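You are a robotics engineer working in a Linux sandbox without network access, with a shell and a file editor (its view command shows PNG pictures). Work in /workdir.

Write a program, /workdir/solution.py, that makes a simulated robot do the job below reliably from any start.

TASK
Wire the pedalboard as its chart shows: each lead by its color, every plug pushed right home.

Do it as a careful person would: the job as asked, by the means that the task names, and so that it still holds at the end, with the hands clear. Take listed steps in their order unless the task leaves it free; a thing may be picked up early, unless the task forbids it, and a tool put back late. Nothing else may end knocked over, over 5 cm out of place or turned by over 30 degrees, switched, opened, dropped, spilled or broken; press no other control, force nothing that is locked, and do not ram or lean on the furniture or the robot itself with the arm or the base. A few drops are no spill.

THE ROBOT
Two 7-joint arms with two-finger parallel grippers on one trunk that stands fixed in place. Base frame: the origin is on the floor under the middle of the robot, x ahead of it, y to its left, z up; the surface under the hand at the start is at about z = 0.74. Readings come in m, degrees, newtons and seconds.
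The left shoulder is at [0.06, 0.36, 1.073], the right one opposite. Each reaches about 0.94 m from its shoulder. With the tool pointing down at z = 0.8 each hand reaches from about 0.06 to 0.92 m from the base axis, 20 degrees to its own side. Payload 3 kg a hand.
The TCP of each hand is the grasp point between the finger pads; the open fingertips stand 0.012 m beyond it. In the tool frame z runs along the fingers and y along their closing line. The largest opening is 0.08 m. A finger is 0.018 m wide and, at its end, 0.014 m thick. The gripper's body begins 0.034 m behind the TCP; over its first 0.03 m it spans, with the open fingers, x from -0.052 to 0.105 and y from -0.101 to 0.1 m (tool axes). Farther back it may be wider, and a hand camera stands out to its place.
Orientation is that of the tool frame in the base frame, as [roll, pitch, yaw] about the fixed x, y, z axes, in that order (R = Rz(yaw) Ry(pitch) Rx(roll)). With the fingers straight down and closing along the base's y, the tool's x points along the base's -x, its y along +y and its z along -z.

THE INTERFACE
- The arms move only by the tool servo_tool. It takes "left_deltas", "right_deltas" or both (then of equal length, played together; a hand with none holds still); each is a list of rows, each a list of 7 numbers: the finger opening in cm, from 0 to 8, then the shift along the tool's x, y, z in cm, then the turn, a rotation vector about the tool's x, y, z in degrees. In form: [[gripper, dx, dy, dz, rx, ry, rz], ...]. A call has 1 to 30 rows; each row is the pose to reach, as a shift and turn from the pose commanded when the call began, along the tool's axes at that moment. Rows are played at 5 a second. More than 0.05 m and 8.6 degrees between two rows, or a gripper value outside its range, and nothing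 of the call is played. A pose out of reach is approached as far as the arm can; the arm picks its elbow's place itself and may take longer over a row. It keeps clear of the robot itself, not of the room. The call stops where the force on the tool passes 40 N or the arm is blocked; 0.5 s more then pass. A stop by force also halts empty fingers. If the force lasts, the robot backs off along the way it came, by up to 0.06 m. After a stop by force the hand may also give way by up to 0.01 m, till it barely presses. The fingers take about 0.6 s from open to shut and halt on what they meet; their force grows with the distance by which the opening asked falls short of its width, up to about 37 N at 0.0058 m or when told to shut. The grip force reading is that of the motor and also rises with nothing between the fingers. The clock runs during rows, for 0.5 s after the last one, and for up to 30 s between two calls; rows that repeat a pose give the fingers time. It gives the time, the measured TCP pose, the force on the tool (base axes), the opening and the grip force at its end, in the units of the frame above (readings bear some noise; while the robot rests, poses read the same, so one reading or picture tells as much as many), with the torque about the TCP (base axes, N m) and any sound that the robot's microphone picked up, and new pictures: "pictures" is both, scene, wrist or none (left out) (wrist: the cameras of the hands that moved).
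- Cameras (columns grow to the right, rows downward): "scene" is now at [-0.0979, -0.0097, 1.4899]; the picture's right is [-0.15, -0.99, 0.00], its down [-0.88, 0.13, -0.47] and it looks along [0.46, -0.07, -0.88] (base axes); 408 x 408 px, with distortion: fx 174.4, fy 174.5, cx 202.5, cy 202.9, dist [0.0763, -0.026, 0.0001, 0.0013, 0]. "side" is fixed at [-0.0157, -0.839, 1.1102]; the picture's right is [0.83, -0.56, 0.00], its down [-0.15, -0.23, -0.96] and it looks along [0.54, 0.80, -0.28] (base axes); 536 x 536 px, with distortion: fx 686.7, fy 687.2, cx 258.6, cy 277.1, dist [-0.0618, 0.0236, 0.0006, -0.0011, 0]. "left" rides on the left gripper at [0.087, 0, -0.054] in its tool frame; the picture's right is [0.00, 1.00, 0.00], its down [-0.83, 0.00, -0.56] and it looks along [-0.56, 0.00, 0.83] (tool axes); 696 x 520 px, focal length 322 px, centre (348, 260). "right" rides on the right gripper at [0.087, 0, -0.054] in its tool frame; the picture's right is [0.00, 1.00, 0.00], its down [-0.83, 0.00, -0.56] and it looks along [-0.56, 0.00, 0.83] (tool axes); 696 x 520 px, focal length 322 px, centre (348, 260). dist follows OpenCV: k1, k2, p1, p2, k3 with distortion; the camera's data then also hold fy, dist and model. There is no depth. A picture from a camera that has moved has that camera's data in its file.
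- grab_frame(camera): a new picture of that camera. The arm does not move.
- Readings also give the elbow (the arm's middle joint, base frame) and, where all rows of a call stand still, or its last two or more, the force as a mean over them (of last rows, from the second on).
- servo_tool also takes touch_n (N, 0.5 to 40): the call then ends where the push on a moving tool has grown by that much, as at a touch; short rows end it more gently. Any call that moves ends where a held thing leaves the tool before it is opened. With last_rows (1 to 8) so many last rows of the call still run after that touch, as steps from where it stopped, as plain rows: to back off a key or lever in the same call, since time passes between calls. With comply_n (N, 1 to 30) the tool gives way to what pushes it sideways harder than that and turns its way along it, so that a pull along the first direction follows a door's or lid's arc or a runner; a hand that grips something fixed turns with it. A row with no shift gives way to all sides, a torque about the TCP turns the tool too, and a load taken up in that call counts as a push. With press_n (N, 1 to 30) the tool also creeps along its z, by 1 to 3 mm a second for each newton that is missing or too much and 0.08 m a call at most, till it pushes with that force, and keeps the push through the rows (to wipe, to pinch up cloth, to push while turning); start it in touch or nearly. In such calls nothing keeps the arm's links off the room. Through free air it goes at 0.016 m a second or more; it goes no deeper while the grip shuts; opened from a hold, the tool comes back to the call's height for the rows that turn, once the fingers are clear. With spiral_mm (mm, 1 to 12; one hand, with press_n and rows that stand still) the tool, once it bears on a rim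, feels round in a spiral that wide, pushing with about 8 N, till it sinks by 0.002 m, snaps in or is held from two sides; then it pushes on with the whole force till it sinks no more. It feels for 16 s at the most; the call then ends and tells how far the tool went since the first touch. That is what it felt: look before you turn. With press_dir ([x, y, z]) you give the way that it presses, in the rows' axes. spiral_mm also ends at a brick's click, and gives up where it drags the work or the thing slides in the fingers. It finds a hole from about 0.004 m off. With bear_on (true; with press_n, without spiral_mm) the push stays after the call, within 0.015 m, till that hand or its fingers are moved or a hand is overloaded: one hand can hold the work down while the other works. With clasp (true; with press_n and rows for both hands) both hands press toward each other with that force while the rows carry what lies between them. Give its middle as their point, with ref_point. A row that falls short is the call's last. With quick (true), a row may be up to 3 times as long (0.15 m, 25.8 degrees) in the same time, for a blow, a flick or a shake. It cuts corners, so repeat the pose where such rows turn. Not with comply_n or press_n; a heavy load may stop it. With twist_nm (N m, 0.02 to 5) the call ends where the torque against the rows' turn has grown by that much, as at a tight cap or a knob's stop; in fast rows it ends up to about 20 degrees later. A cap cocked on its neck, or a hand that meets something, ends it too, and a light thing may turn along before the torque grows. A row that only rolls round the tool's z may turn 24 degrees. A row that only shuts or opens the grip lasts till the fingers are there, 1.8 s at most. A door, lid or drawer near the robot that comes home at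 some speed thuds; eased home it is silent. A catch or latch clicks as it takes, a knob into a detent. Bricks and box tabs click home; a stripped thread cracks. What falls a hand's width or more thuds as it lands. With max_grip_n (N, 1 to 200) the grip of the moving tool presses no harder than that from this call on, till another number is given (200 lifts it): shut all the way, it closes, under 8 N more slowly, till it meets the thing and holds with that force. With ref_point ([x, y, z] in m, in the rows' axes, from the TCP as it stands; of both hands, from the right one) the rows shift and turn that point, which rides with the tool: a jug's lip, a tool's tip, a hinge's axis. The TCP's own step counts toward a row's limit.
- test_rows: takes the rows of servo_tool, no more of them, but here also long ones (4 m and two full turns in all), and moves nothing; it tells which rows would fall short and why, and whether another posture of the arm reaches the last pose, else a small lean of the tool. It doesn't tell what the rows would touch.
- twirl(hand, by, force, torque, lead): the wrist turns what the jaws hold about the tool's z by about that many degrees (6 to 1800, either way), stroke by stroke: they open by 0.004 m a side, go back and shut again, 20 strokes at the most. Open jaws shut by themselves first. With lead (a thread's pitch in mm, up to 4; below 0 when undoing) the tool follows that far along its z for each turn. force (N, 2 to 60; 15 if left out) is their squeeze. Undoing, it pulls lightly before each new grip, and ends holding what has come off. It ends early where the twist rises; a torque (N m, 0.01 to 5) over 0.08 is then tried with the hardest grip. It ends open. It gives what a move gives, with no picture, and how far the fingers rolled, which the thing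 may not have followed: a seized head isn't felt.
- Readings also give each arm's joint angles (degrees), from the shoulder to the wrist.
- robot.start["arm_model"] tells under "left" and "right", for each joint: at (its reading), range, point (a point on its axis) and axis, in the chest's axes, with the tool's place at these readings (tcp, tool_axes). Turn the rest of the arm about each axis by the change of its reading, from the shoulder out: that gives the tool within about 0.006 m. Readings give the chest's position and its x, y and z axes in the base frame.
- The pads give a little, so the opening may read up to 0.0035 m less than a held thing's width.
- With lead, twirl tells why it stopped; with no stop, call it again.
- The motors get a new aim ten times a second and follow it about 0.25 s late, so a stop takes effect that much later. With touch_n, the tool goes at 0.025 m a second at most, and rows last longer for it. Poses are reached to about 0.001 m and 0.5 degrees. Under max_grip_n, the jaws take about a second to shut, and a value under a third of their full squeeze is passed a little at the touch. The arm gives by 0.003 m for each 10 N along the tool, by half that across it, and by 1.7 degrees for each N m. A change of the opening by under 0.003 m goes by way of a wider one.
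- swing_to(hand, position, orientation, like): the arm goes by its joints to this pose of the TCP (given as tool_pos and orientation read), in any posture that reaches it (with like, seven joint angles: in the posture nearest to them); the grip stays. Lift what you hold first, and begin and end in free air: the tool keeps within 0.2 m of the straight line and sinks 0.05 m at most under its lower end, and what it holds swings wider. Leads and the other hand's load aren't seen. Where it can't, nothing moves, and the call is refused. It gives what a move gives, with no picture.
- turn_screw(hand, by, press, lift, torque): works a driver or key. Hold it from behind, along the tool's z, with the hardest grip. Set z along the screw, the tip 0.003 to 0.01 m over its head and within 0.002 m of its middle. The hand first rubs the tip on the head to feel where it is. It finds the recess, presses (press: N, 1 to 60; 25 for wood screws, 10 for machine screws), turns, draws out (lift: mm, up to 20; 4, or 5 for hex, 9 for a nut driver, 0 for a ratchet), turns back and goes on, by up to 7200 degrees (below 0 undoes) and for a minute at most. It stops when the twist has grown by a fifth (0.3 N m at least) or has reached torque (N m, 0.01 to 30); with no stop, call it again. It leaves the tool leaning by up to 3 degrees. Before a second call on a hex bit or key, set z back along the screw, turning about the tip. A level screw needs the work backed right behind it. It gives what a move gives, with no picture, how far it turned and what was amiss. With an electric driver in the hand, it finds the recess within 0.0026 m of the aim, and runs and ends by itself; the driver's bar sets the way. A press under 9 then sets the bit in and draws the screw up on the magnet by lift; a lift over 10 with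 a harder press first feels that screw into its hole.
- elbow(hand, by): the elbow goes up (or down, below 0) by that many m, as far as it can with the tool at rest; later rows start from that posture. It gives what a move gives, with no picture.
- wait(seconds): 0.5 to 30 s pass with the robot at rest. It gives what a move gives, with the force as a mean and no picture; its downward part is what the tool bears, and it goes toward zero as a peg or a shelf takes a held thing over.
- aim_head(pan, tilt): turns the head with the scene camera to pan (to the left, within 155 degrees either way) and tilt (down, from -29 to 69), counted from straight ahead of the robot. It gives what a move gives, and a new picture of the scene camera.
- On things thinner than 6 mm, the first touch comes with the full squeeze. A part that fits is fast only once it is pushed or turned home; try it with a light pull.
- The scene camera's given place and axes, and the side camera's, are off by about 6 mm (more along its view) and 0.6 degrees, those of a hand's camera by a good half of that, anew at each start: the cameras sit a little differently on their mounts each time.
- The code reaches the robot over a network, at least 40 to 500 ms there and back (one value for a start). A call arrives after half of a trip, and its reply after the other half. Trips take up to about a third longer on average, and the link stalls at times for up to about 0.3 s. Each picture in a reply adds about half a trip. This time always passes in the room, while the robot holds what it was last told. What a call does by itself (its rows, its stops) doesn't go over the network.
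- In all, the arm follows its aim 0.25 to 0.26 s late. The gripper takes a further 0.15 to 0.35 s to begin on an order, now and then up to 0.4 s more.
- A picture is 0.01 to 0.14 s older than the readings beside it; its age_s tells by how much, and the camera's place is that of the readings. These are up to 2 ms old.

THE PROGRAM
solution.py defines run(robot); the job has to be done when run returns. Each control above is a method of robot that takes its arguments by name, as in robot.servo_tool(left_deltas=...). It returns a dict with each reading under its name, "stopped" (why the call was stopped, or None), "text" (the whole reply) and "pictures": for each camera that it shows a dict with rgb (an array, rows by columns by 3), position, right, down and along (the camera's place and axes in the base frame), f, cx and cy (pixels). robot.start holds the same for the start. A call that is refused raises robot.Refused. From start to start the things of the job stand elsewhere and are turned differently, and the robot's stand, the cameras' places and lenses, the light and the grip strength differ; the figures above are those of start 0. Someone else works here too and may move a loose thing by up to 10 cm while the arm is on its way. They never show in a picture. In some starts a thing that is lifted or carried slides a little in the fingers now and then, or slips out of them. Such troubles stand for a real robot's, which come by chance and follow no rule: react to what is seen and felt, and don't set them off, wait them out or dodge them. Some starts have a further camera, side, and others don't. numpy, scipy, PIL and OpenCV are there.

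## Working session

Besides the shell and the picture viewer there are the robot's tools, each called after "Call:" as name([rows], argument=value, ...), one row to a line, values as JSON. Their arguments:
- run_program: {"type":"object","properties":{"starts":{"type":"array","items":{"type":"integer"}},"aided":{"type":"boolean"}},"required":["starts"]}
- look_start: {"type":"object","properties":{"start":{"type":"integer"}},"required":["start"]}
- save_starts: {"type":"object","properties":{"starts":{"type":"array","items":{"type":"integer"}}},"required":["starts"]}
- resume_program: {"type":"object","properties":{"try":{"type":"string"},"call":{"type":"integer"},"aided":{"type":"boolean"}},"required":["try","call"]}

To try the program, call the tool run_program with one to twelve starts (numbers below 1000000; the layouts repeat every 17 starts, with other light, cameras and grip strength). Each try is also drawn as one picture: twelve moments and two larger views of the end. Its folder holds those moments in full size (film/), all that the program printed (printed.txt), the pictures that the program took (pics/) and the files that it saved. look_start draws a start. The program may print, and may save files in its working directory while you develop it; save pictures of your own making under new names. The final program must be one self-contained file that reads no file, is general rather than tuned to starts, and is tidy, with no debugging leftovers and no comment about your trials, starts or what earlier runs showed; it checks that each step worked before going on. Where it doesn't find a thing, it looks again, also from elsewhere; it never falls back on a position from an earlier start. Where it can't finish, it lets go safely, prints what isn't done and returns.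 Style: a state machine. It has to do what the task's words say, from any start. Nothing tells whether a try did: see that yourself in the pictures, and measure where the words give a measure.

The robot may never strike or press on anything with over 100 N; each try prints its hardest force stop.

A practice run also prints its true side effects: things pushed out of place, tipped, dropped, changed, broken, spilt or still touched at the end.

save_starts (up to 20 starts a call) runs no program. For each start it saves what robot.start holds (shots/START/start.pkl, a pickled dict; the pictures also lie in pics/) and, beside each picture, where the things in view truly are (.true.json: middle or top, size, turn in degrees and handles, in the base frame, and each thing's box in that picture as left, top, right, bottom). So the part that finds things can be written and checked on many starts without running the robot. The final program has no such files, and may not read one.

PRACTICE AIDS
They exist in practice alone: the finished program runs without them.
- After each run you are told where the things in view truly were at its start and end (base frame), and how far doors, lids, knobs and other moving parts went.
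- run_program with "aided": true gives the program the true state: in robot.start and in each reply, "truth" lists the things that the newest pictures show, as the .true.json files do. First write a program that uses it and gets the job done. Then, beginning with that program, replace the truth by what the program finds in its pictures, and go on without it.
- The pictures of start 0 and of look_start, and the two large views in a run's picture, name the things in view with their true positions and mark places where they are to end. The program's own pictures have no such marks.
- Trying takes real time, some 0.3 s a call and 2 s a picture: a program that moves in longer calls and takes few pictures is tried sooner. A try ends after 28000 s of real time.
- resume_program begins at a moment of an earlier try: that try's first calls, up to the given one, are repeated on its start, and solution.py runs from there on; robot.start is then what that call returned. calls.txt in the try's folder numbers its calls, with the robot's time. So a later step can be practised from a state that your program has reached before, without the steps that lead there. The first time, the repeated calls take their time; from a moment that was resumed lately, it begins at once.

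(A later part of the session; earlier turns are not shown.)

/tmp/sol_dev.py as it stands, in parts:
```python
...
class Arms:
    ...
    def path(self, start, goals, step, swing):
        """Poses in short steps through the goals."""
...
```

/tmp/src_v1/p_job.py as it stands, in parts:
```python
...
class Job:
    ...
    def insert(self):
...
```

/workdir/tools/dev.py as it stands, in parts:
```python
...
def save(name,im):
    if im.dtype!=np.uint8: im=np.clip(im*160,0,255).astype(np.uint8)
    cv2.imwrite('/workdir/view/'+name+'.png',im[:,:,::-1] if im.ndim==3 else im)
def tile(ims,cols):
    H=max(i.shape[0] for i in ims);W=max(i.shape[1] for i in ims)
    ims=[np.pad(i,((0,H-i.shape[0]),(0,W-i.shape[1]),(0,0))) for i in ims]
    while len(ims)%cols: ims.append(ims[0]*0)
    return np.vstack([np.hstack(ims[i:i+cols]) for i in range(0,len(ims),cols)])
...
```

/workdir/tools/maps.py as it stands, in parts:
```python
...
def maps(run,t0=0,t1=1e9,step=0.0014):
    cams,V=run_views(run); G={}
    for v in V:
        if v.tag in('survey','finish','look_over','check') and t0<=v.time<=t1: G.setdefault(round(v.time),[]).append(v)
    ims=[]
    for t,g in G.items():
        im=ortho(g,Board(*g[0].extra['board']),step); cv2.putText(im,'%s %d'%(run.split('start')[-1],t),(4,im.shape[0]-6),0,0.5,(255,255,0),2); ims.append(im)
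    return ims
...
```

```bash
cd /workdir; for s in 26 27 31 33 19 20 23 24 28; do echo "=== $s"; python3 tools/brief.py 017_start$s | sed 's/ fit\[body/ f[/; s/skew/sk/g; s/tilt/t/g; s/open/o/g; s/behind/b/g; s/cost/c/g' | grep green | cut -c1-330 | head -4; done
```

```text
=== 26
 378: L green 10 (d112 y178 h5 yaw96 p0 s0.93) [body sk0 t4 o27 b2 z14 c0.1] f[ sk0 t2 o27 b2 z15 c0.1] shut 12.2 h(1.2 7.2 -3.4).89 h(2.2 7.7 -3.).00 P31/12*
 seats{9: 1.8} 460: L green 11 INDIRECT (d80 y-141 h7 yaw16 p0 s0.75) [body sk0 t14 o27 b2 z16 c0.3] f[ sk0 t14 o27 b6 z16 c0.6] shut 11.7 h(7.8 13.1 -22.6).30 LAY_DOWN PUT_BACK FAILED
 seats{9: 2.0} 510: R green 11 INDIRECT (d86 y-137 h7 yaw21 p0 s0.74) [body sk-12 t4 o32 b2 z15 c0.6] f[ sk-12 t3 o32 b2 z14 c0.7] down True [-0.3 0.4 13.2] [-1.3 0.2 1.8] FAILED
 544: L green 11 INDIRECT (d84 y-135 h5 yaw26 p0 s0.65) [body sk-24 t14 o38 b1 z15 c1.8] f[ sk-24 t14 o38 b5 z16 c1.9] shut 12.1 h(11.9 6.9 -11.).41 LAY_DOWN PUT_BACK FAILED
=== 27
 225: L green 11 INDIRECT (d73 y-29 h6 yaw-91 p0 s0.95) [rake sk0 t24 o0 b83 z16 c5.0] cable 0.78 [0. 0. 0.] RAKE
 265: L green 10 (d77 y184 h6 yaw58 p0 s0.89) [body sk24 t4 o38 b1 z14 c1.2] f[ sk0 t23 o27 b2 z16 c1.2] down True [-1.3 -0.2 5.5] [-0.6 0.6 0.9] shut 12.2 h(0.7 16.4 -22.8).91 LAY_DOWN place [-130. 195.] 70.0 2.2
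 318: L green 10 (d125 y203 h6 yaw75 p0 s0.87) [body sk0 t4 o27 b2 z14 c0.0] f[ sk0 t-0 o27 b2 z14 c0.0] shut 12.7 h(1. 4.7 -2.1).93 h(1.1 4.4 -1.).00 P31/15*
 495: L green 11 INDIRECT (d87 y-60 h6 yaw41 p0 s0.95) [body sk12 t4 o32 b6 z14 c1.0] f[ sk12 t2 o32 b6 z14 c1.1] shut 12.2 h(4.5 7.4 -4.3).73 LAY_DOWN PUT_BACK FAILED
=== 31
 374: L green 10 (d165 y200 h6 yaw97 p0 s0.97) [body sk0 t4 o27 b2 z17 c1.5] f[ sk0 t3 o27 b2 z17 c1.5] down True [-0.9 1. 0.7] [-0.4 -0.1 1.] shut 12.0 h(0.8 10.5 -3.9).91 h(0.7 10.4 -3.8).95 P30/20*
 736: L green 11 (d120 y520 h7 yaw-177 p0 s0.74) [body sk-24 t4 o38 b1 z15 c1.0] FAILED
 seats{3: 1.8} 900: R green 11 INDIRECT (d85 y-73 h6 yaw67 p0 s0.68) [body sk43 t24 o47 b-0 z16 c16.2] f[ sk51 t5 o46 b-1 z18 c15.3] shut 12.2 h(7.7 8.6 0.8).73 LAY_DOWN place [-150. -285.] -70.0 3.0 conveyed False 12.2 [3.5 -1.7 -5.7] PUT_BACK FAILED risen False over 0.95 risen False over 0.82
 958: L green 11 INDIRECT (d80 y-66 h7 yaw42 p0 s0.83) [body sk0 t24 o27 b6 z17 c9.5] f[ sk12 t24 o26 b-2 z16 c10.4] down True [0.6 -0.5 21.5] [1.1 0.3 4.8] FAILED
=== 33
 485: L green 10 (d69 y170 h6 yaw82 p0 s0.95) [body sk58 t4 o62 b-2 z15 c2.3] f[ sk58 t4 o62 b-2 z15 c2.3] shut 12.2 h(1.2 7.6 -4.4).84 h(2.2 8. -2.9).91 P31/18*
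 560: R green 11 INDIRECT (d93 y-38 h6 yaw25 p0 s0.97) [body sk0 t4 o27 b2 z17 c4.0] f[ sk0 t0 o21 b2 z16 c4.6] down True [0.3 -0.6 9.9] [-0.3 -0.2 1.3] FAILED
 594: L green 11 INDIRECT (d93 y-25 h6 yaw49 p0 s0.92) [body sk0 t4 o27 b6 z17 c7.9] fit (d93 y-23 h7 yaw52 p-1 s0.85) None FAILED
 1030: R green 11 INDIRECT (d93 y-26 h6 yaw50 p0 s0.59) [body sk51 t4 o46 b-1 z17 c15.3] f[ sk51 t4 o43 b-1 z17 c16.0] FAILED
=== 19
 472: L green 10 (d63 y258 h6 yaw85 p0 s0.91) [body sk64 t4 o71 b-3 z14 c2.6] f[ sk58 t14 o62 b-2 z15 c2.8] shut 12.4 h(3.5 5.9 -15.6).39 h(8.8 9. -13.6).48 GIVE_UP_JACK LAY_DOWN place [-140. -240.] -90.0 1.4
 551: R green 10 (d137 y-24 h5 yaw87 p0 s0.99) [body sk0 t4 o18 b-2 z16 c6.4] f[ sk0 t-2 o27 b2 z17 c10.0] shut 12.3 h(2.6 8.8 -3.2).89 h(2.6 8.6 -2.8).86 P31/15*
 622: L green 11 INDIRECT (d200 y-272 h3 yaw-125 p0 s0.00) [cable sk0 t4 o18 b43 z14 c4.7] cable 0.78 [0. 0. 0.] shut 4.8 LAY_DOWN place [-160. -270.] -90.0 1.0
 670: R green 11 INDIRECT (d175 y-283 h3 yaw-103 p0 s0.00) [cable sk0 t4 o18 b43 z14 c4.7] cable 0.80 [0. 0. 0.] shut 5.3 PUT_BACK FAILED
=== 20
 301: L green 11 (d66 y301 h6 yaw65 p0 s0.90) [body sk-34 t4 o44 b1 z15 c1.4] f[ sk-34 t2 o44 b1 z14 c1.4] shut 12.2 h(3.4 7.5 -2.5).84 h(2.9 7. -2.1).93 spiral 19.2 [-5. 1.6 0.9] P30/13*
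 386: L green 10 INDIRECT (d244 y-190 h6 yaw-182 p0 s1.00) [body sk0 t4 o27 b2 z15 c0.0] f[ sk0 t-5 o27 b2 z15 c0.0] shut 12.6 h(1.2 6.1 -7.6).89 LAY_DOWN place [-160. -105.] 90.0 2.2
 447: R green 10 (d172 y-79 h6 yaw103 p0 s1.00) [body sk0 t4 o27 b2 z17 c1.5] f[ sk0 t2 o27 b2 z17 c1.5] shut 12.3 h(1.6 10.1 -3.3).91 h(1.8 10.1 -2.5).95 P30/18*
=== 23
 59: R green 11 INDIRECT (d48 y24 h5 yaw-92 p0 s0.99) [rake sk0 t24 o0 b43 z16 c4.5] cable 0.90 [-0.5 0. 0.] RAKE
 94: L green 11 (d110 y25 h5 yaw-97 p0 s0.99) [body sk0 t4 o27 b2 z16 c1.9] f[ sk0 t3 o27 b2 z16 c1.9] shut 12.3 h(0.4 10.4 -5.2).75 h(2.1 10.9 -3.1).93 P31/11*
 172: R green 10 (d180 y-80 h5 yaw106 p0 s1.00) [body sk-51 t4 o55 b-5 z16 c3.8] f[ sk-64 t1 o75 b-7 z13 c2.8] shut 11.9 h(7.5 3.9 -8.6).61 h(4.8 2.4 -9.9).61 P25/25*
=== 24
 443: L green 11 (d139 y-24 h6 yaw-98 p0 s0.95) [body sk0 t4 o27 b2 z17 c4.0] f[ sk0 t1 o21 b2 z16 c4.6] down True [1.3 -0.7 0.2] [0.5 -0.1 0.9] shut 12.1 h(1.6 9.9 -1.9).86 h(1.9 10.2 1.6).98 P30/16*
 528: R green 10 (d192 y-84 h6 yaw122 p0 s1.00) [body sk0 t4 o27 b2 z17 c1.5] f[ sk0 t0 o27 b2 z16 c1.5] down True [-0.7 0.3 0.1] [-0.4 0.6 0.9] shut 12.1 h(2.1 9.6 -1.5).91 h(2.2 9.4 -0.7).98 P31/13*
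=== 28
 278: R green 11 (d111 y-5 h5 yaw-85 p0 s0.94) [body sk0 t4 o21 b2 z13 c0.6] f[ sk0 t3 o21 b2 z13 c0.7] down True [0.5 -0.4 -0.2] [0. -0.1 0.9] shut 12.6 h(1.9 6.8 -3.6).84 h(1.6 6.4 -3.2).93 P31/16*
 350: R green 10 (d122 y-24 h5 yaw85 p0 s0.88) [body sk0 t4 o27 b-2 z16 c4.3] f[ sk0 t-14 o27 b2 z17 c4.0] down True [-0.5 -0.8 4.5] [0.8 0.1 3.3] shut 12.3 h(2.6 12.1 3.7).93 LAY_DOWN place [-170. -75.] 90.0 1.5
 399: R green 10 (d172 y-74 h5 yaw105 p0 s0.98) [body sk0 t4 o27 b2 z16 c1.5] f[ sk0 t-2 o27 b2 z16 c1.5] shut 12.0 h(3.5 8.8 -1.2).98 h(3.8 8.7 -0.3).98 P31/18*
```

```bash
cd /workdir; cat tools/maps.py; cat tools/plan.py; grep -n "via" runs/017_start{26,27,31,32,33,19,20,23,24,28}/log.txt | head -70 | cut -c1-140
```

```text
"""maps.py RUN [t0-t1] [cols] [mm per px]: top-down maps of the surveys of a run"""
import sys; sys.path.insert(0,'/workdir/tools')
from dev import *
def ortho(views,b,step=0.0014):
    pts=b.to_base(grid(np.arange(0.03,-0.30,-step),np.arange(0.38,-0.40,-step),[0.008-JACK_HEIGHT])[:,:,0])
    out=np.zeros(pts.shape,np.float32); best=np.full(pts.shape[:2],9.0)
    for v in views:
        im,ok=v.sample(pts,cv2.GaussianBlur(v.image,(0,0),0.5)); d=np.linalg.norm(pts-v.eye,axis=-1)+5*(~ok); m=d<best; out[m]=im[m]; best[m]=d[m]
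    return np.clip(255*(out/1.45)**.85,0,255).astype(np.uint8)
def maps(run,t0=0,t1=1e9,step=0.0014):
    cams,V=run_views(run); G={}
    for v in V:
        if v.tag in('survey','finish','look_over','check') and t0<=v.time<=t1: G.setdefault(round(v.time),[]).append(v)
    ims=[]
    for t,g in G.items():
        im=ortho(g,Board(*g[0].extra['board']),step); cv2.putText(im,'%s %d'%(run.split('start')[-1],t),(4,im.shape[0]-6),0,0.5,(255,255,0),2); ims.append(im)
    return ims
if __name__=='__main__':
    t0,t1=map(float,sys.argv[2].split('-')) if len(sys.argv)>2 else (0,1e9)
    ims=[i for r in sys.argv[1].split(',') for i in maps(r,t0,t1,float(sys.argv[4])/1000 if len(sys.argv)>4 else 0.002)]
    save('a',tile(ims,int(sys.argv[3]) if len(sys.argv)>3 else 4))
"""plan.py RUN t [t ...]: plans offline from the survey at that time and draws the maps"""
import sys; sys.path.insert(0,'/workdir/tools')
from dev import *
from maps import ortho
def load(run,t):
    cams,V=run_views(run); S=[v for v in V if v.tag=='survey']; t=min(S,key=lambda v:abs(v.time-t)).time
    views=[v for v in S if v.time==t]; ex=views[0].extra; board=Board(*ex['board'])
    model=pickle.load(open(sorted(glob.glob(f'/workdir/runs/{run}*'))[0]+'/model.pkl','rb'))
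    chains={h:Chain(model[h],np.array([0,0,1.0731]),np.eye(3)) for h in HANDS}
    return views,ex,board,chains
def draw(table,views,errand=None,step=0.0014):
    im=np.ascontiguousarray(ortho(views,table.board,step))
    P=lambda p:(lambda q:(int((0.38-q[1])/step),int((0.03-q[0])/step)))(table.board.to_board(p))
    pts=table.board.to_base(grid(np.arange(0.03,-0.30,-step),np.arange(0.38,-0.40,-step),[0.])[:,:,0])
    m=table.at(table.margin,pts); im[np.abs(m)<0.001]=(255,0,255)
    if table.raised:
        r=table.at(np.max(list(table.raised.values()),0),pts)>0.5; im[r]=im[r]//2+np.uint8([120,120,0])
    for p in itertools.chain(*table.plugs.values()):
        cv2.line(im,P(p.root),P(p.tip),(0,255,255),1)
        for q in table.cable_of(p)[::2]: cv2.circle(im,P(q),0,(0,0,0),-1)
    if errand:
        g=errand.grasp
        for s in (-1,1):
            c=[g.pose.position+turn('z',g.pose.yaw)@[x,s*(g.opening/2+y),0] for x,y in((-.009,0),(.009,0),(.009,.014),(-.009,.014))]
            cv2.polylines(im,[np.array([P(q) for q in c])],True,(255,0,0),1)
    return im
if __name__=='__main__':
    ims=[]
    for a in [x for x in sys.argv[1:] if x!="q"]:
        run,t=a.split(':'); views,ex,board,chains=load(run,float(t)); t0=time.time()
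        QUIET[0]=sys.argv[-1]=="q"
        table=Table([Shades(v,board,ex['plugged']) for v in views]); t1=time.time()
        pl=Planner(table,ex['wiring'],chains,[]); t2=time.time(); e=pl.next_errand(None); t3=time.time(); QUIET[0]=False
        print(a,'%.1f %.1f %.1f'%(t1-t0,t2-t1,t3-t2),e and (e.hand,e.plug.colour,e.jack,e.direct,plug_text(board,e.plug),grasp_text(e.grasp)))
        if e:
            e.hold=np.array([e.grasp.behind,0,0.007,-4]); e.origin=e.grasp.pose
            if e.direct: pl.way(e,e.grasp.pose.at_height(CARRY_Z),at_jack(board,e.jack,0.06).at_height(CARRY_Z),True)
            else: pl.resting_place(e,e.grasp.pose)
        im=draw(table,views,e); cv2.putText(im,a,(4,im.shape[0]-6),0,0.5,(255,255,0),2); ims.append(im)
    save('a',tile(ims,min(3,len(ims))))
runs/017_start26/log.txt:26:   via [-200.   -0.  255.] tail [-105.8   81.4] 26 0.72 0.01
runs/017_start26/log.txt:86:   via [-200.  -120.   314.5] tail [-119.6 -280.4] -57 0.79 0.00
runs/017_start26/log.txt:146:   via [-200.  -80.   95.] tail [-221.4 -251.5] -111 0.85 0.15
runs/017_start26/log.txt:231:   via [-160. -160.   95.] tail [-161.1  147.6] 97 0.81 0.01
runs/017_start26/log.txt:289:   via [-160. -160.  150.] tail [-138.8  119.5] 88 0.61 0.14
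runs/017_start26/log.txt:346:   via [-147.1  177.5   95. ] tail [-220.1   91.5] -126 0.98 0.00
runs/017_start27/log.txt:26:   via [-200.  120.  255.] tail [-113.2  146.9] 70 0.77 0.02
runs/017_start27/log.txt:124:   via [-160.  -80.   95.] tail [-221.  -251.2] -112 0.82 0.23
runs/017_start27/log.txt:156:   via [-160.  -160.   314.5] tail [ -81.9 -259.6] -32 0.73 0.10
runs/017_start27/log.txt:292:   via [-160.  -80.   95.] tail [-167.1  193.3] 90 0.80 0.03
runs/017_start27/log.txt:350:   via [-200.   40.  210.] tail [-136.1  163.6] 55 0.72 0.09
runs/017_start27/log.txt:407:   via [-145.5  193.2   95. ] tail [-222.    91.8] -125 0.98 0.00
runs/017_start31/log.txt:26:   via [-200. -120.  185.] tail [-120.9 -299.5] -55 0.76 0.00
runs/017_start31/log.txt:102:   via [-200.   -0.  255.] tail [-114.4   90.4] 47 0.75 0.00
runs/017_start31/log.txt:160:   via [-200.  -80.   95.] tail [-221.3 -251.4] -111 0.84 0.14
runs/017_start31/log.txt:192:   via [-160.   40.  155.] tail [-164.2 -193.8] -86 0.78 0.11
runs/017_start31/log.txt:251:   via [-200.  -80.  150.] tail [-175.9  115.9] 77 0.65 0.10
runs/017_start31/log.txt:319:   via [-156.  191.   95.] tail [-222.2   91.6] -125 0.98 0.00
runs/017_start32/log.txt:26:   via [-160.  -40.  150.] tail [-118.3  109.2] 54 0.76 0.00
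runs/017_start32/log.txt:85:   via [-72.7  58.5  95. ] tail [-223.6  -46.5] 148 0.85 0.16
runs/017_start32/log.txt:154:   via [-160.  -160.   314.5] tail [-134.1 -272.2] -51 0.75 0.09
runs/017_start32/log.txt:355:   via [-160.  -40.  150.] tail [-142.6  137.7] 74 0.66 0.05
runs/017_start33/log.txt:26:   via [-200.  -160.   314.5] tail [ -87.8 -270.5] -23 0.76 0.02
runs/017_start33/log.txt:127:   via [-200. -200.  210.] tail [-133.2   40.1] 78 0.61 0.03
runs/017_start33/log.txt:206:   via [-120.  160.   95.] tail [-231.9  -60.9] 153 0.83 0.08
runs/017_start33/log.txt:264:   via [-117.4  -69.6   95. ] tail [-173.3  193. ] 96 0.96 0.00
runs/017_start33/log.txt:323:   via [-200.   -0.  210.] tail [-176.9  147.3] 71 0.72 0.09
runs/017_start33/log.txt:382:   via [-155.6  201.2   95. ] tail [-221.8   91.5] -124 0.97 0.00
runs/017_start19/log.txt:26:   via [-200. -120.  210.] tail [ -39.2 -170.2] -25 0.75 0.00
runs/017_start19/log.txt:111:   via [-200.  -120.   314.5] tail [-158.8   32. ] 60 0.76 0.00
runs/017_start19/log.txt:191:   via [-120.  240.   95.] tail [-224.8  -46.5] 139 0.79 0.10
runs/017_start19/log.txt:219:   via [-200.  -80.   95.] tail [-223.  -251.4] -111 0.94 0.01
runs/017_start19/log.txt:324:   via [-88.6 -75.8  95. ] tail [-162.2  193.8] 92 0.96 0.00
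runs/017_start19/log.txt:382:   via [-200.  160.  210.] tail [-180.7  -66.7] -76 0.75 0.00
runs/017_start19/log.txt:440:   via [-160.  280.   95.] tail [-221.1   91.4] -110 0.93 0.03
runs/017_start20/log.txt:66:   via [-200. -160.  255.] tail [-123.9 -226.2] -62 0.87 0.00
runs/017_start20/log.txt:124:   via [-73.7  53.3  95. ] tail [-223.5  -91.7] 146 0.82 0.22
runs/017_start20/log.txt:203:   via [-200.   -40.   314.5] tail [-178.  -211.9] -78 0.67 0.10
runs/017_start20/log.txt:318:   via [-160.  120.   95.] tail [-194.7 -128.6] -103 0.97 0.00
runs/017_start20/log.txt:375:   via [-160.   40.   95.] tail [-223.4  250.9] 111 0.92 0.05
runs/017_start23/log.txt:43:   via [-200. -280.   95.] tail [-222.4  -91.5] 108 0.93 0.02
runs/017_start23/log.txt:118:   via [-200.  -200.   314.5] tail [ -70.6 -289.7] -16 0.73 0.10
runs/017_start23/log.txt:236:   via [-200. -120.  150.] tail [-150.2 -223.8] -83 0.77 0.00
runs/017_start23/log.txt:268:   via [-160. -160.   95.] tail [-159.3  158.6] 82 0.84 0.00
runs/017_start23/log.txt:327:   via [-138.   202.6   95. ] tail [-221.6   91.6] -125 0.98 0.00
runs/017_start23/log.txt:386:   via [-160.  120.   95.] tail [-210.3 -120.4] -108 0.97 0.00
runs/017_start24/log.txt:26:   via [-160.  -80.  150.] tail [-142.6   58.3] 63 0.67 0.00
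runs/017_start24/log.txt:110:   via [-200.  -120.   314.5] tail [-130.6   71.8] 61 0.82 0.00
runs/017_start24/log.txt:168:   via [-200. -280.   95.] tail [-221.7  -91.8] 108 0.93 0.02
runs/017_start24/log.txt:226:   via [-120.   80.   95.] tail [-162.6 -194.1] -89 0.79 0.04
runs/017_start24/log.txt:284:   via [-160.  120.   95.] tail [-194.2 -129.3] -103 0.97 0.00
runs/017_start24/log.txt:343:   via [-159.8  196.3   95. ] tail [-221.8   91.4] -125 0.98 0.00
runs/017_start28/log.txt:26:   via [-160.   80.   95.] tail [-156.7 -177.9] -86 0.78 0.06
runs/017_start28/log.txt:84:   via [-200.   40.  255.] tail [-116.6  132.4] 30 0.82 0.00
runs/017_start28/log.txt:117:   via [-160. -240.   95.] tail [-222.1  -91.7] 119 0.97 0.00
runs/017_start28/log.txt:223:   via [ -92.3 -176.3   95. ] tail [-153.1  108.3] 96 0.96 0.00
runs/017_start28/log.txt:281:   via [-200.  160.   95.] tail [-211.8 -119.5] -102 0.97 0.00
runs/017_start28/log.txt:338:   via [-200.  240.   95.] tail [-220.2   91.3] -119 0.97 0.00
```

```bash
cd /workdir; python3 - <<'E'
import sys; sys.path.insert(0,'/workdir/tools')
from dev import *
from maps import maps
ims=[]
for r,(a,b) in {'017_start26':(360,470),'017_start27':(300,400),'017_start31':(360,460),'017_start33':(470,565)}.items():
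    m=maps(r,a,b,0.0013); print(r,len(m)); ims+=m[:2]
save('a',tile(ims,2))
E
```

```text
017_start26 2
017_start27 1
017_start31 2
017_start33 2
```

View /workdir/view/a.png

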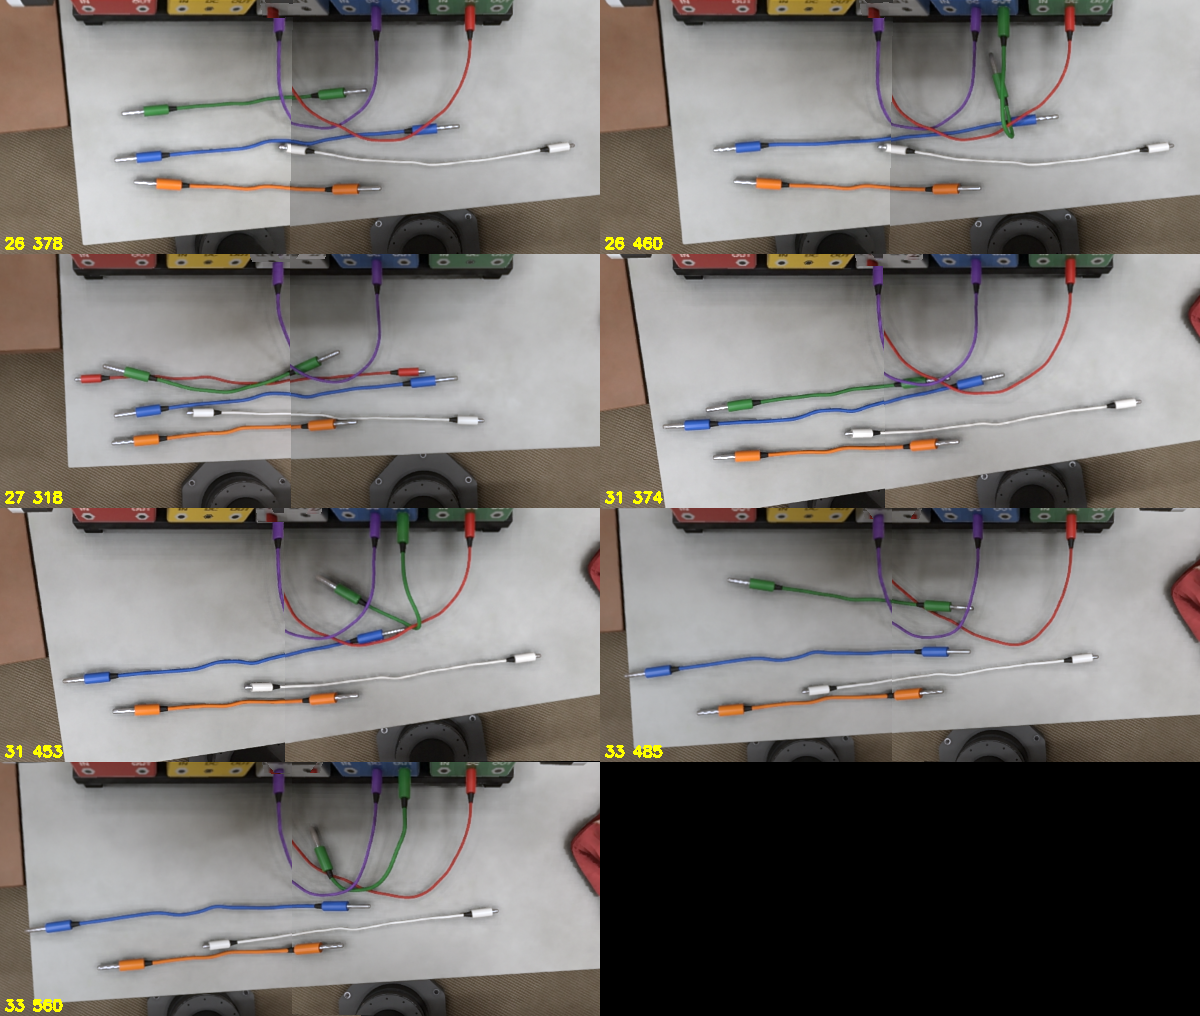

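```bash
cd /workdir; for s in 19 20 23 24 28; do echo "=== $s"; python3 tools/brief.py 017_start$s | sed 's/ fit\[body/ f[/; s/skew/sk/g; s/tilt/t/g; s/open/o/g; s/behind/b/g; s/cost/c/g; s/ f\[[^]]*\]//; s/ h6//; s/ p0//; s/INDIRECT/IND/' | cut -c1-260; done
```

```text
=== 19
##### 017_start19
 57: R purple 5 (d234 y-42 yaw168 s0.99) [body sk0 t4 o25 b2 z14 c0.0] shut 10.1 h(1.9 8.4 -4.4).86 h(1.5 8.3 -4.8).80 spiral 7.6 [-6.2 -0.9 0.8] snap P9/18
 140: L purple 9 (d41 y-55 yaw38 s1.00) [body sk24 t24 o35 b1 z16 c1.6] shut 10.2 h(2.1 6.6 -22.2).48 h(3.7 7.4 -21.3).48 GIVE_UP_JACK LAY_DOWN place [-110. -195.] -30.0 1.0
 202: R purple 9 (d107 y-201 h5 yaw-50 s0.87) [body sk0 t4 o25 b2 z14 c0.0] shut 9.9 h(1. 7.9 -2.5).82 h(1.7 8.3 -1.6).98 P10/18*
 266: R red 12 (d60 y-253 yaw-89 s0.91) [body sk-64 t14 o68 b-3 z15 c2.9] shut 10.0 h(-0.8 11.1 -23.4).57 h(-0.5 11.3 -23.2).84 spiral 7.9 [-6.9 0. 1.3] snap P9/18
 357: L red 6 IND (d96 y44 yaw45 s1.00) [cable sk51 t4 o45 b69 z14 c7.0] cable 0.75 [1.5 -0.5 0.] shut 2.1 LAY_DOWN place [-130. 45.] 30.0 2.7
 408: R red 6 (d175 y70 h5 yaw74 s1.00) [body sk0 t4 o25 b2 z16 c2.5] shut 9.9 h(2.8 9. -0.9).95 h(2.8 8.8 -0.5).98 P10/19*
 472: L green 10 (d63 y258 yaw85 s0.91) [body sk64 t4 o71 b-3 z14 c2.6] shut 12.4 h(3.5 5.9 -15.6).39 h(8.8 9. -13.6).48 GIVE_UP_JACK LAY_DOWN place [-140. -240.] -90.0 1.4
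 551: R green 10 (d137 y-24 h5 yaw87 s0.99) [body sk0 t4 o18 b-2 z16 c6.4] shut 12.3 h(2.6 8.8 -3.2).89 h(2.6 8.6 -2.8).86 P31/15*
 622: L green 11 IND (d200 y-272 h3 yaw-125 s0.00) [cable sk0 t4 o18 b43 z14 c4.7] cable 0.78 [0. 0. 0.] shut 4.8 LAY_DOWN place [-160. -270.] -90.0 1.0
 670: R green 11 IND (d175 y-283 h3 yaw-103 s0.00) [cable sk0 t4 o18 b43 z14 c4.7] cable 0.80 [0. 0. 0.] shut 5.3 PUT_BACK FAILED
 709: L green 11 IND (d173 y-283 h3 yaw-100 s0.00) [cable sk0 t4 o18 b53 z14 c4.8] cable 0.80 [0.5 0. 0.] shut 3.6 LAY_DOWN place [-140. -270.] -70.0 1.1
 759: R green 11 IND (d144 y-278 h3 yaw-73 s0.00) [cable sk0 t4 o18 b43 z14 c4.7] cable 0.80 [0. 0. 0.] shut 5.3 PUT_BACK FAILED
 799: L blue 8 (d99 y-70 yaw-82 s1.00) [body sk0 t24 o21 b2 z16 c2.0] shut 12.3 h(-2.3 9.1 -24.5).86 h(-2.9 9.7 -26.1).80 P29/22*
 860: L blue 4 (d147 y192 h5 yaw85 s1.00) [body sk12 t4 o32 b-2 z14 c0.7] shut 12.4 h(-2.5 6.4 -3.7).80 h(-2.6 6.1 -3.2).00 P31/14*
 928: R white 3 (d170 y165 h5 yaw94 s0.98) [body sk0 t4 o25 b2 z14 c0.0] shut 10.1 h(2.4 7.6 4.).66 h(1.2 8.7 -3.3).00 spiral 7.6 [-6.3 -1. 0.1] snap P9/19
 1008: L white 7 (d190 y-69 yaw-66 s0.97) [body sk0 t4 o25 b2 z14 c0.0] shut 10.2 h(2.7 7.5 -2.).95 h(2.5 7.2 -1.7).98 P10/21*
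 1078: L orange 1 (d212 y317 h5 yaw87 s1.00) [body sk0 t4 o27 b2 z14 c0.0] shut 12.6 h(0.9 6.5 -3.3).98 h(1.5 6.8 -3.).93 P31/19*
 1150: L orange 2 (d245 y189 h5 yaw-176 s1.00) [body sk-43 t4 o47 b-0 z14 c1.7] shut 12.6 h(-0.5 7.4 -8.5).73 h(0.6 7.9 -7.9).98 P31/19*
 1224: R green 11 IND (d144 y-278 h3 yaw-73 s0.00) [cable sk0 t4 o18 b63 z14 c4.9] cable 0.77 [0. 0. 0.] shut 4.1 PUT_BACK FAILED
 1265: L green 11 IND (d157 y-280 h3 yaw-84 s0.00) [cable sk30 t4 o31 b53 z14 c6.0] cable 0.79 [0.5 0. 0.] shut 3.6 LAY_DOWN place [-190. -240.] -110.0 1.3
 1313: L green 11 (d196 y-240 h5 yaw-109 s0.74) [body sk12 t4 o32 b2 z14 c0.5] shut 12.7 h(1.4 6.8 -3.).93 h(1.5 6.7 -2.4).95 P30/19*
 end 1382
=== 20
##### 017_start20
 62: R purple 5 IND (d56 y156 yaw91 s1.00) [rake sk0 t24 o0 b39 z17 c4.5] cable 0.71 [0. 0. 0.] RAKE
 101: R purple 5 (d109 y159 yaw88 s0.98) [body sk0 t4 o25 b2 z17 c2.7] down True [-0.4 -0. 3.] [0. -0.9 0.9] shut 8.7 h(2.3 13.9 -2.9).89 LAY_DOWN place [-150. 150.] 90.0 1.8
 154: R purple 5 (d151 y151 yaw90 s0.99) [body sk0 t4 o25 b2 z17 c2.5] shut 9.9 h(2.6 10.4 -2.).93 h(2.1 9.9 -1.7).98 P10/18*
 240: L purple 9 (d81 y-164 yaw-29 s0.98) [body sk0 t4 o25 b2 z15 c0.0] shut 9.7 h(2. 8.1 -2.4).91 h(1.7 8. -2.3).95 P10/21*
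 301: L green 11 (d66 y301 yaw65 s0.90) [body sk-34 t4 o44 b1 z15 c1.4] shut 12.2 h(3.4 7.5 -2.5).84 h(2.9 7. -2.1).93 spiral 19.2 [-5. 1.6 0.9] P30/13*
 386: L green 10 IND (d244 y-190 yaw-182 s1.00) [body sk0 t4 o27 b2 z15 c0.0] shut 12.6 h(1.2 6.1 -7.6).89 LAY_DOWN place [-160. -105.] 90.0 2.2
 447: R green 10 (d172 y-79 yaw103 s1.00) [body sk0 t4 o27 b2 z17 c1.5] shut 12.3 h(1.6 10.1 -3.3).91 h(1.8 10.1 -2.5).95 P30/18*
 514: L red 6 (d107 y234 yaw80 s1.00) [body sk0 t4 o25 b2 z17 c3.0] shut 10.3 h(1.4 10.7 -2.5).93 h(1. 10.3 -2.3).00 P10/22*
 605: L red 12 (d211 y-121 yaw-39 s1.00) [body sk-24 t4 o35 b5 z15 c1.2] shut 9.7 h(7.3 9.3 -2.1).77 h(7.3 9.3 -1.9).89 P11/16*
 675: L blue 4 (d119 y306 yaw88 s0.99) [body sk0 t4 o27 b2 z15 c0.0] shut 12.1 h(-0.4 6.1 -2.).91 h(0.4 6.6 -1.6).00 P31/18*
 747: L blue 8 (d126 y-137 yaw-50 s0.99) [body sk0 t4 o27 b2 z17 c4.0] shut 12.1 h(2.2 8.9 -2.3).95 h(1.6 8.3 -2.3).95 P31/10*
 815: R white 3 (d147 y89 yaw75 s0.99) [body sk0 t4 o25 b2 z15 c0.0] shut 9.8 h(2. 7.1 -3.4).95 h(2.3 7.1 -2.5).98 P10/19*
 881: L white 7 (d205 y-132 yaw-107 s1.00) [body sk0 t4 o25 b2 z15 c0.0] shut 9.8 h(2.7 8.1 -3.7).93 h(2.6 7.9 -2.8).98 P10/18*
 950: L orange 2 (d192 y9 yaw-96 s1.00) [body sk0 t4 o27 b2 z15 c0.0] shut 12.3 h(2.8 7.2 -4.9).91 h(2.7 7. -4.6).91 spiral 15.1 [-5.2 0.7 -0.6] P30/15*
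 1025: R orange 1 (d246 y160 yaw177 s0.99) [body sk-34 t4 o44 b1 z15 c1.4] shut 12.4 h(-0.3 5.8 -12.6).82 h(0.3 6.1 -12.8).98 P30/20*
 end 1105
=== 23
##### 017_start23
 59: R green 11 IND (d48 y24 h5 yaw-92 s0.99) [rake sk0 t24 o0 b43 z16 c4.5] cable 0.90 [-0.5 0. 0.] RAKE
 94: L green 11 (d110 y25 h5 yaw-97 s0.99) [body sk0 t4 o27 b2 z16 c1.9] shut 12.3 h(0.4 10.4 -5.2).75 h(2.1 10.9 -3.1).93 P31/11*
 172: R green 10 (d180 y-80 h5 yaw106 s1.00) [body sk-51 t4 o55 b-5 z16 c3.8] shut 11.9 h(7.5 3.9 -8.6).61 h(4.8 2.4 -9.9).61 P25/25*
 243: L red 6 (d83 y285 h5 yaw79 s1.00) [body sk43 t4 o44 b-0 z14 c1.8] down True [0. -0.4 12.3] [-1.2 -0.5 0.7] FAILED
 280: R red 6 (d83 y283 h5 yaw78 s1.00) [body sk-43 t4 o44 b-0 z14 c1.7] shut 9.8 h(-1.3 7.7 -2.6).93 h(-1.8 7.3 -2.2).80 P10/23*
 378: L red 12 IND (d106 y-113 h5 yaw60 s1.00) [cable sk0 t4 o17 b89 z14 c5.2] cable 0.71 [0. 0.5 0.] shut 2.4 LAY_DOWN PUT_BACK FAILED
 424: L red 12 IND (d86 y-186 h5 yaw-10 s0.46) [cable sk0 t4 o17 b49 z14 c4.8] cable 0.78 [0. 0. 0.] shut 2.2 LAY_DOWN place [-120. -270.] -30.0 1.1
 475: R red 12 (d116 y-263 h5 yaw-8 s1.00) [body sk0 t4 o25 b2 z14 c0.0] shut 9.9 h(1.4 7.8 -4.).91 h(1.4 7.6 -3.4).93 spiral 7.8 [-6.2 0.8 0.8] snap P9/18
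 539: R purple 5 (d84 y102 h5 yaw95 s1.00) [body sk58 t4 o62 b-2 z14 c2.4] down True [0.7 0.7 7.8] [0.4 0.5 0.9] FAILED
 572: L purple 5 (d83 y101 h5 yaw95 s1.00) [body sk58 t4 o62 b-2 z14 c2.4] shut 9.9 h(-0.6 9. -4.3).89 h(-0.5 9. -3.8).80 P10/18*
 650: L blue 8 (d158 y-94 h5 yaw-87 s1.00) [body sk0 t4 o27 b2 z16 c4.0] down True [0.1 -1. 2.1] [-0.1 0. 3.1] shut 11.7 h(1.4 11.6 -2.2).89 h(1.5 11.5 -1.7).95 P31/15*
 seats{6: 1.8} 716: R blue 4 (d182 y161 h5 yaw82 s1.00) [body sk0 t4 o27 b2 z16 c1.5] shut 12.0 h(2. 10.7 -3.2).82 h(1.9 10.5 -2.8).91 P30/14*
 seats{6: 1.8} 780: R orange 1 (d199 y214 h5 yaw91 s1.00) [body sk0 t4 o27 b2 z14 c0.0] shut 12.6 h(1.5 6.2 -3.4).89 h(1.6 6.3 -3.3).75 P30/17*
 849: L orange 2 (d206 y93 h5 yaw-133 s1.00) [body sk0 t4 o27 b6 z14 c0.3] down True [-0.5 -1. -0.8] [-0.5 -1.3 0.9] shut 12.1 h(3.8 7. -6.4).95 h(3.8 7. -6.5).95 P30/17*
 917: R white 3 (d235 y111 h5 yaw88 s1.00) [body sk0 t4 o25 b2 z14 c0.0] shut 9.8 h(0.9 7.9 0.).66 h(0.2 8.7 -4.4).98 P10/23*
 985: L white 7 (d223 y-125 h5 yaw-114 s1.00) [body sk0 t4 o25 b2 z14 c0.0] shut 9.7 h(4.8 9.5 -4.).86 h(4.6 9.2 -3.2).91 P11/16*
 seats{6: 1.8}
 1062: R purple 9 (d87 y-193 h5 yaw-54 s0.88) [body sk-24 t4 o35 b5 z16 c15.0] shut 9.6 lifted False 9.6 over 0.63 [1.4 -0.2 -3.1] PUT_BACK FAILED risen False over 0.45 risen False over 0.32 risen False over 0.20 risen False over 0.28
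 seats{12: 3.0} 1129: R red 12 (d15 y-225 h45 yaw0 s0.00) [seated sk0 t4 o16 b3 z49 c0.0] shut 9.5 P10/14 P11/22 P15/18
 jacks [[0], [9, 13]] 0.19 [2.1 -0.1 -0.1] 0.40 1166: L purple 9 IND (d69 y-214 h3 yaw-32 s0.00) [cable sk0 t4 o12 b159 z14 c6.9] cable 0.68 [0. 0. 0.] shut 2.3 LAY_DOWN place [-180. -120.] -90.0 2.3
 1221: L purple 9 (d154 y-81 h5 yaw-47 s1.00) [body sk0 t4 o25 b2 z14 c0.0] shut 9.7 h(2.2 8.8 -1.1).95 h(2.6 9. -0.9).95 spiral 10.0 [-6.3 0.2 -0.8] snap P10/15
 end 1288
=== 24
##### 017_start24
 69: R purple 9 (d57 y-274 h5 yaw-88 s0.94) [body sk-64 t14 o68 b-3 z15 c2.9] shut 10.2 h(2.7 10.6 -14.5).75 h(2.9 11.3 -15.4).91 P9/24*
 147: L purple 5 (d80 y20 h5 yaw84 s1.00) [body sk51 t4 o52 b-1 z16 c4.6] shut 9.4 h(2.9 12.1 -5.1).86 h(3.5 12.5 -4.5).98 GIVE_UP_JACK LAY_DOWN place [-140. 120.] 50.0 1.3
 214: L purple 5 (d138 y120 yaw81 s1.00) [body sk0 t4 o25 b2 z17 c2.5] shut 9.6 h(3.4 11.9 -2.3).89 h(3.5 11.7 -1.4).98 P10/17*
 280: L red 12 (d103 y-159 yaw-96 s0.98) [body sk34 t4 o39 b1 z14 c1.4] shut 9.9 h(2.8 7.9 -3.2).91 h(3. 7.8 -2.5).93 P10/20*
 374: L red 6 (d114 y93 yaw61 s1.00) [body sk0 t4 o25 b2 z17 c2.5] shut 9.9 h(2.2 11.3 -3.3).93 h(2.4 11.2 -2.4).00 P10/18*
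 443: L green 11 (d139 y-24 yaw-98 s0.95) [body sk0 t4 o27 b2 z17 c4.0] down True [1.3 -0.7 0.2] [0.5 -0.1 0.9] shut 12.1 h(1.6 9.9 -1.9).86 h(1.9 10.2 1.6).98 P30/16*
 528: R green 10 (d192 y-84 yaw122 s1.00) [body sk0 t4 o27 b2 z17 c1.5] down True [-0.7 0.3 0.1] [-0.4 0.6 0.9] shut 12.1 h(2.1 9.6 -1.5).91 h(2.2 9.4 -0.7).98 P31/13*
 604: L blue 4 (d176 y191 h5 yaw95 s0.99) [body sk0 t4 o27 b2 z14 c0.0] shut 12.4 h(1.7 6.3 -2.7).95 h(1.4 6.1 -2.9).00 P30/19*
 682: L blue 8 (d161 y-179 yaw-85 s1.00) [body sk0 t4 o27 b2 z14 c0.0] shut 12.1 h(1.6 7.9 -4.2).84 h(1.5 8. -2.6).00 P31/14*
 758: R white 3 (d197 y97 yaw84 s1.00) [body sk0 t4 o25 b2 z14 c0.0] shut 9.8 h(2.3 8.2 -2.5).86 h(2.4 8.3 -2.5).98 spiral 8.6 [-6.3 -0.8 -0.] snap P10/15
 832: L white 7 (d205 y-132 h5 yaw-108 s1.00) [body sk0 t4 o25 b2 z14 c0.0] shut 10.1 h(1.6 8.1 -3.).91 h(1.3 7.8 -3.).98 spiral 9.6 [-6.3 1. -1.5] snap P10/19
 913: R orange 1 (d241 y201 yaw89 s1.00) [body sk-12 t4 o32 b2 z14 c0.5] shut 12.5 h(1.7 6.7 -3.2).91 h(2.1 7. -2.9).98 P31/15*
 992: L orange 2 (d233 y132 h5 yaw-153 s0.98) [body sk-24 t4 o38 b1 z14 c1.0] shut 12.5 h(1.8 5.4 -5.2).93 h(2.5 5.7 -4.8).98 P31/19*
 end 1066
=== 28
##### 017_start28
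 56: R blue 4 (d87 y252 h5 yaw98 s1.00) [body sk-24 t4 o38 b-3 z13 c1.7] shut 12.2 h(-3. 7.9 -3.8).86 h(-3.3 7.5 -3.3).93 P30/16*
 126: R blue 8 (d50 y-162 h5 yaw-45 s1.00) [body sk-24 t14 o38 b1 z14 c1.4] shut 12.4 h(-0.1 10.1 -13.1).82 h(0.6 10.4 -12.6).93 P30/18*
 187: R purple 9 (d132 y-241 h5 yaw-99 s0.89) [body sk0 t4 o25 b2 z13 c0.0] shut 9.6 h(0.9 7.6 -5.1).86 h(0.7 7.2 -4.1).89 spiral 7.4 [-6.4 -0.6 1.3] snap P9/20
 278: R green 11 (d111 y-5 h5 yaw-85 s0.94) [body sk0 t4 o21 b2 z13 c0.6] down True [0.5 -0.4 -0.2] [0. -0.1 0.9] shut 12.6 h(1.9 6.8 -3.6).84 h(1.6 6.4 -3.2).93 P31/16*
 350: R green 10 (d122 y-24 h5 yaw85 s0.88) [body sk0 t4 o27 b-2 z16 c4.3] down True [-0.5 -0.8 4.5] [0.8 0.1 3.3] shut 12.3 h(2.6 12.1 3.7).93 LAY_DOWN place [-170. -75.] 90.0 1.5
 399: R green 10 (d172 y-74 h5 yaw105 s0.98) [body sk0 t4 o27 b2 z16 c1.5] shut 12.0 h(3.5 8.8 -1.2).98 h(3.8 8.7 -0.3).98 P31/18*
 463: R purple 5 (d110 y-11 h5 yaw-6 s0.99) [body sk0 t4 o25 b2 z13 c0.0] shut 9.9 h(1.4 8.7 -5.5).70 h(0.8 8.2 -4.4).91 spiral 8.2 [-6.4 -0.7 0.8] snap P9/15
 527: R red 12 (d129 y-135 h5 yaw-82 s1.00) [body sk0 t4 o25 b2 z13 c0.1] shut 9.9 h(1.8 8.1 -2.8).93 h(1.4 7.7 -2.5).93 spiral 8.2 [-6.7 -1. 1.3] snap P9/18
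 593: R red 6 (d163 y111 h5 yaw91 s1.00) [body sk0 t4 o25 b2 z13 c0.0] shut 9.8 h(1.7 9.2 -4.4).95 h(1.4 8.8 -3.6).98 P10/17*
 658: R white 3 (d218 y115 h5 yaw91 s1.00) [body sk0 t4 o25 b2 z16 c2.5] shut 9.8 h(1.7 11.7 -2.7).93 h(1.6 11.4 -2.3).93 P9/20*
 724: L white 7 (d219 y-124 h5 yaw-111 s0.99) [body sk0 t4 o25 b2 z13 c0.0] shut 9.8 h(1.5 7.4 -1.5).80 h(1.4 7.8 -2.7).91 P10/20*
 788: R orange 1 (d235 y249 yaw92 s1.00) [body sk0 t4 o27 b2 z14 c0.0] shut 12.3 h(0. 6.8 -3.1).91 h(0.8 7.3 -2.7).00 P31/17*
 858: L orange 2 (d225 y121 h5 yaw-145 s1.00) [body sk0 t4 o27 b2 z13 c0.0] shut 12.1 h(1.4 7.4 -3.2).95 h(2.2 7.9 -2.9).00 P31/14*
 end 923
```

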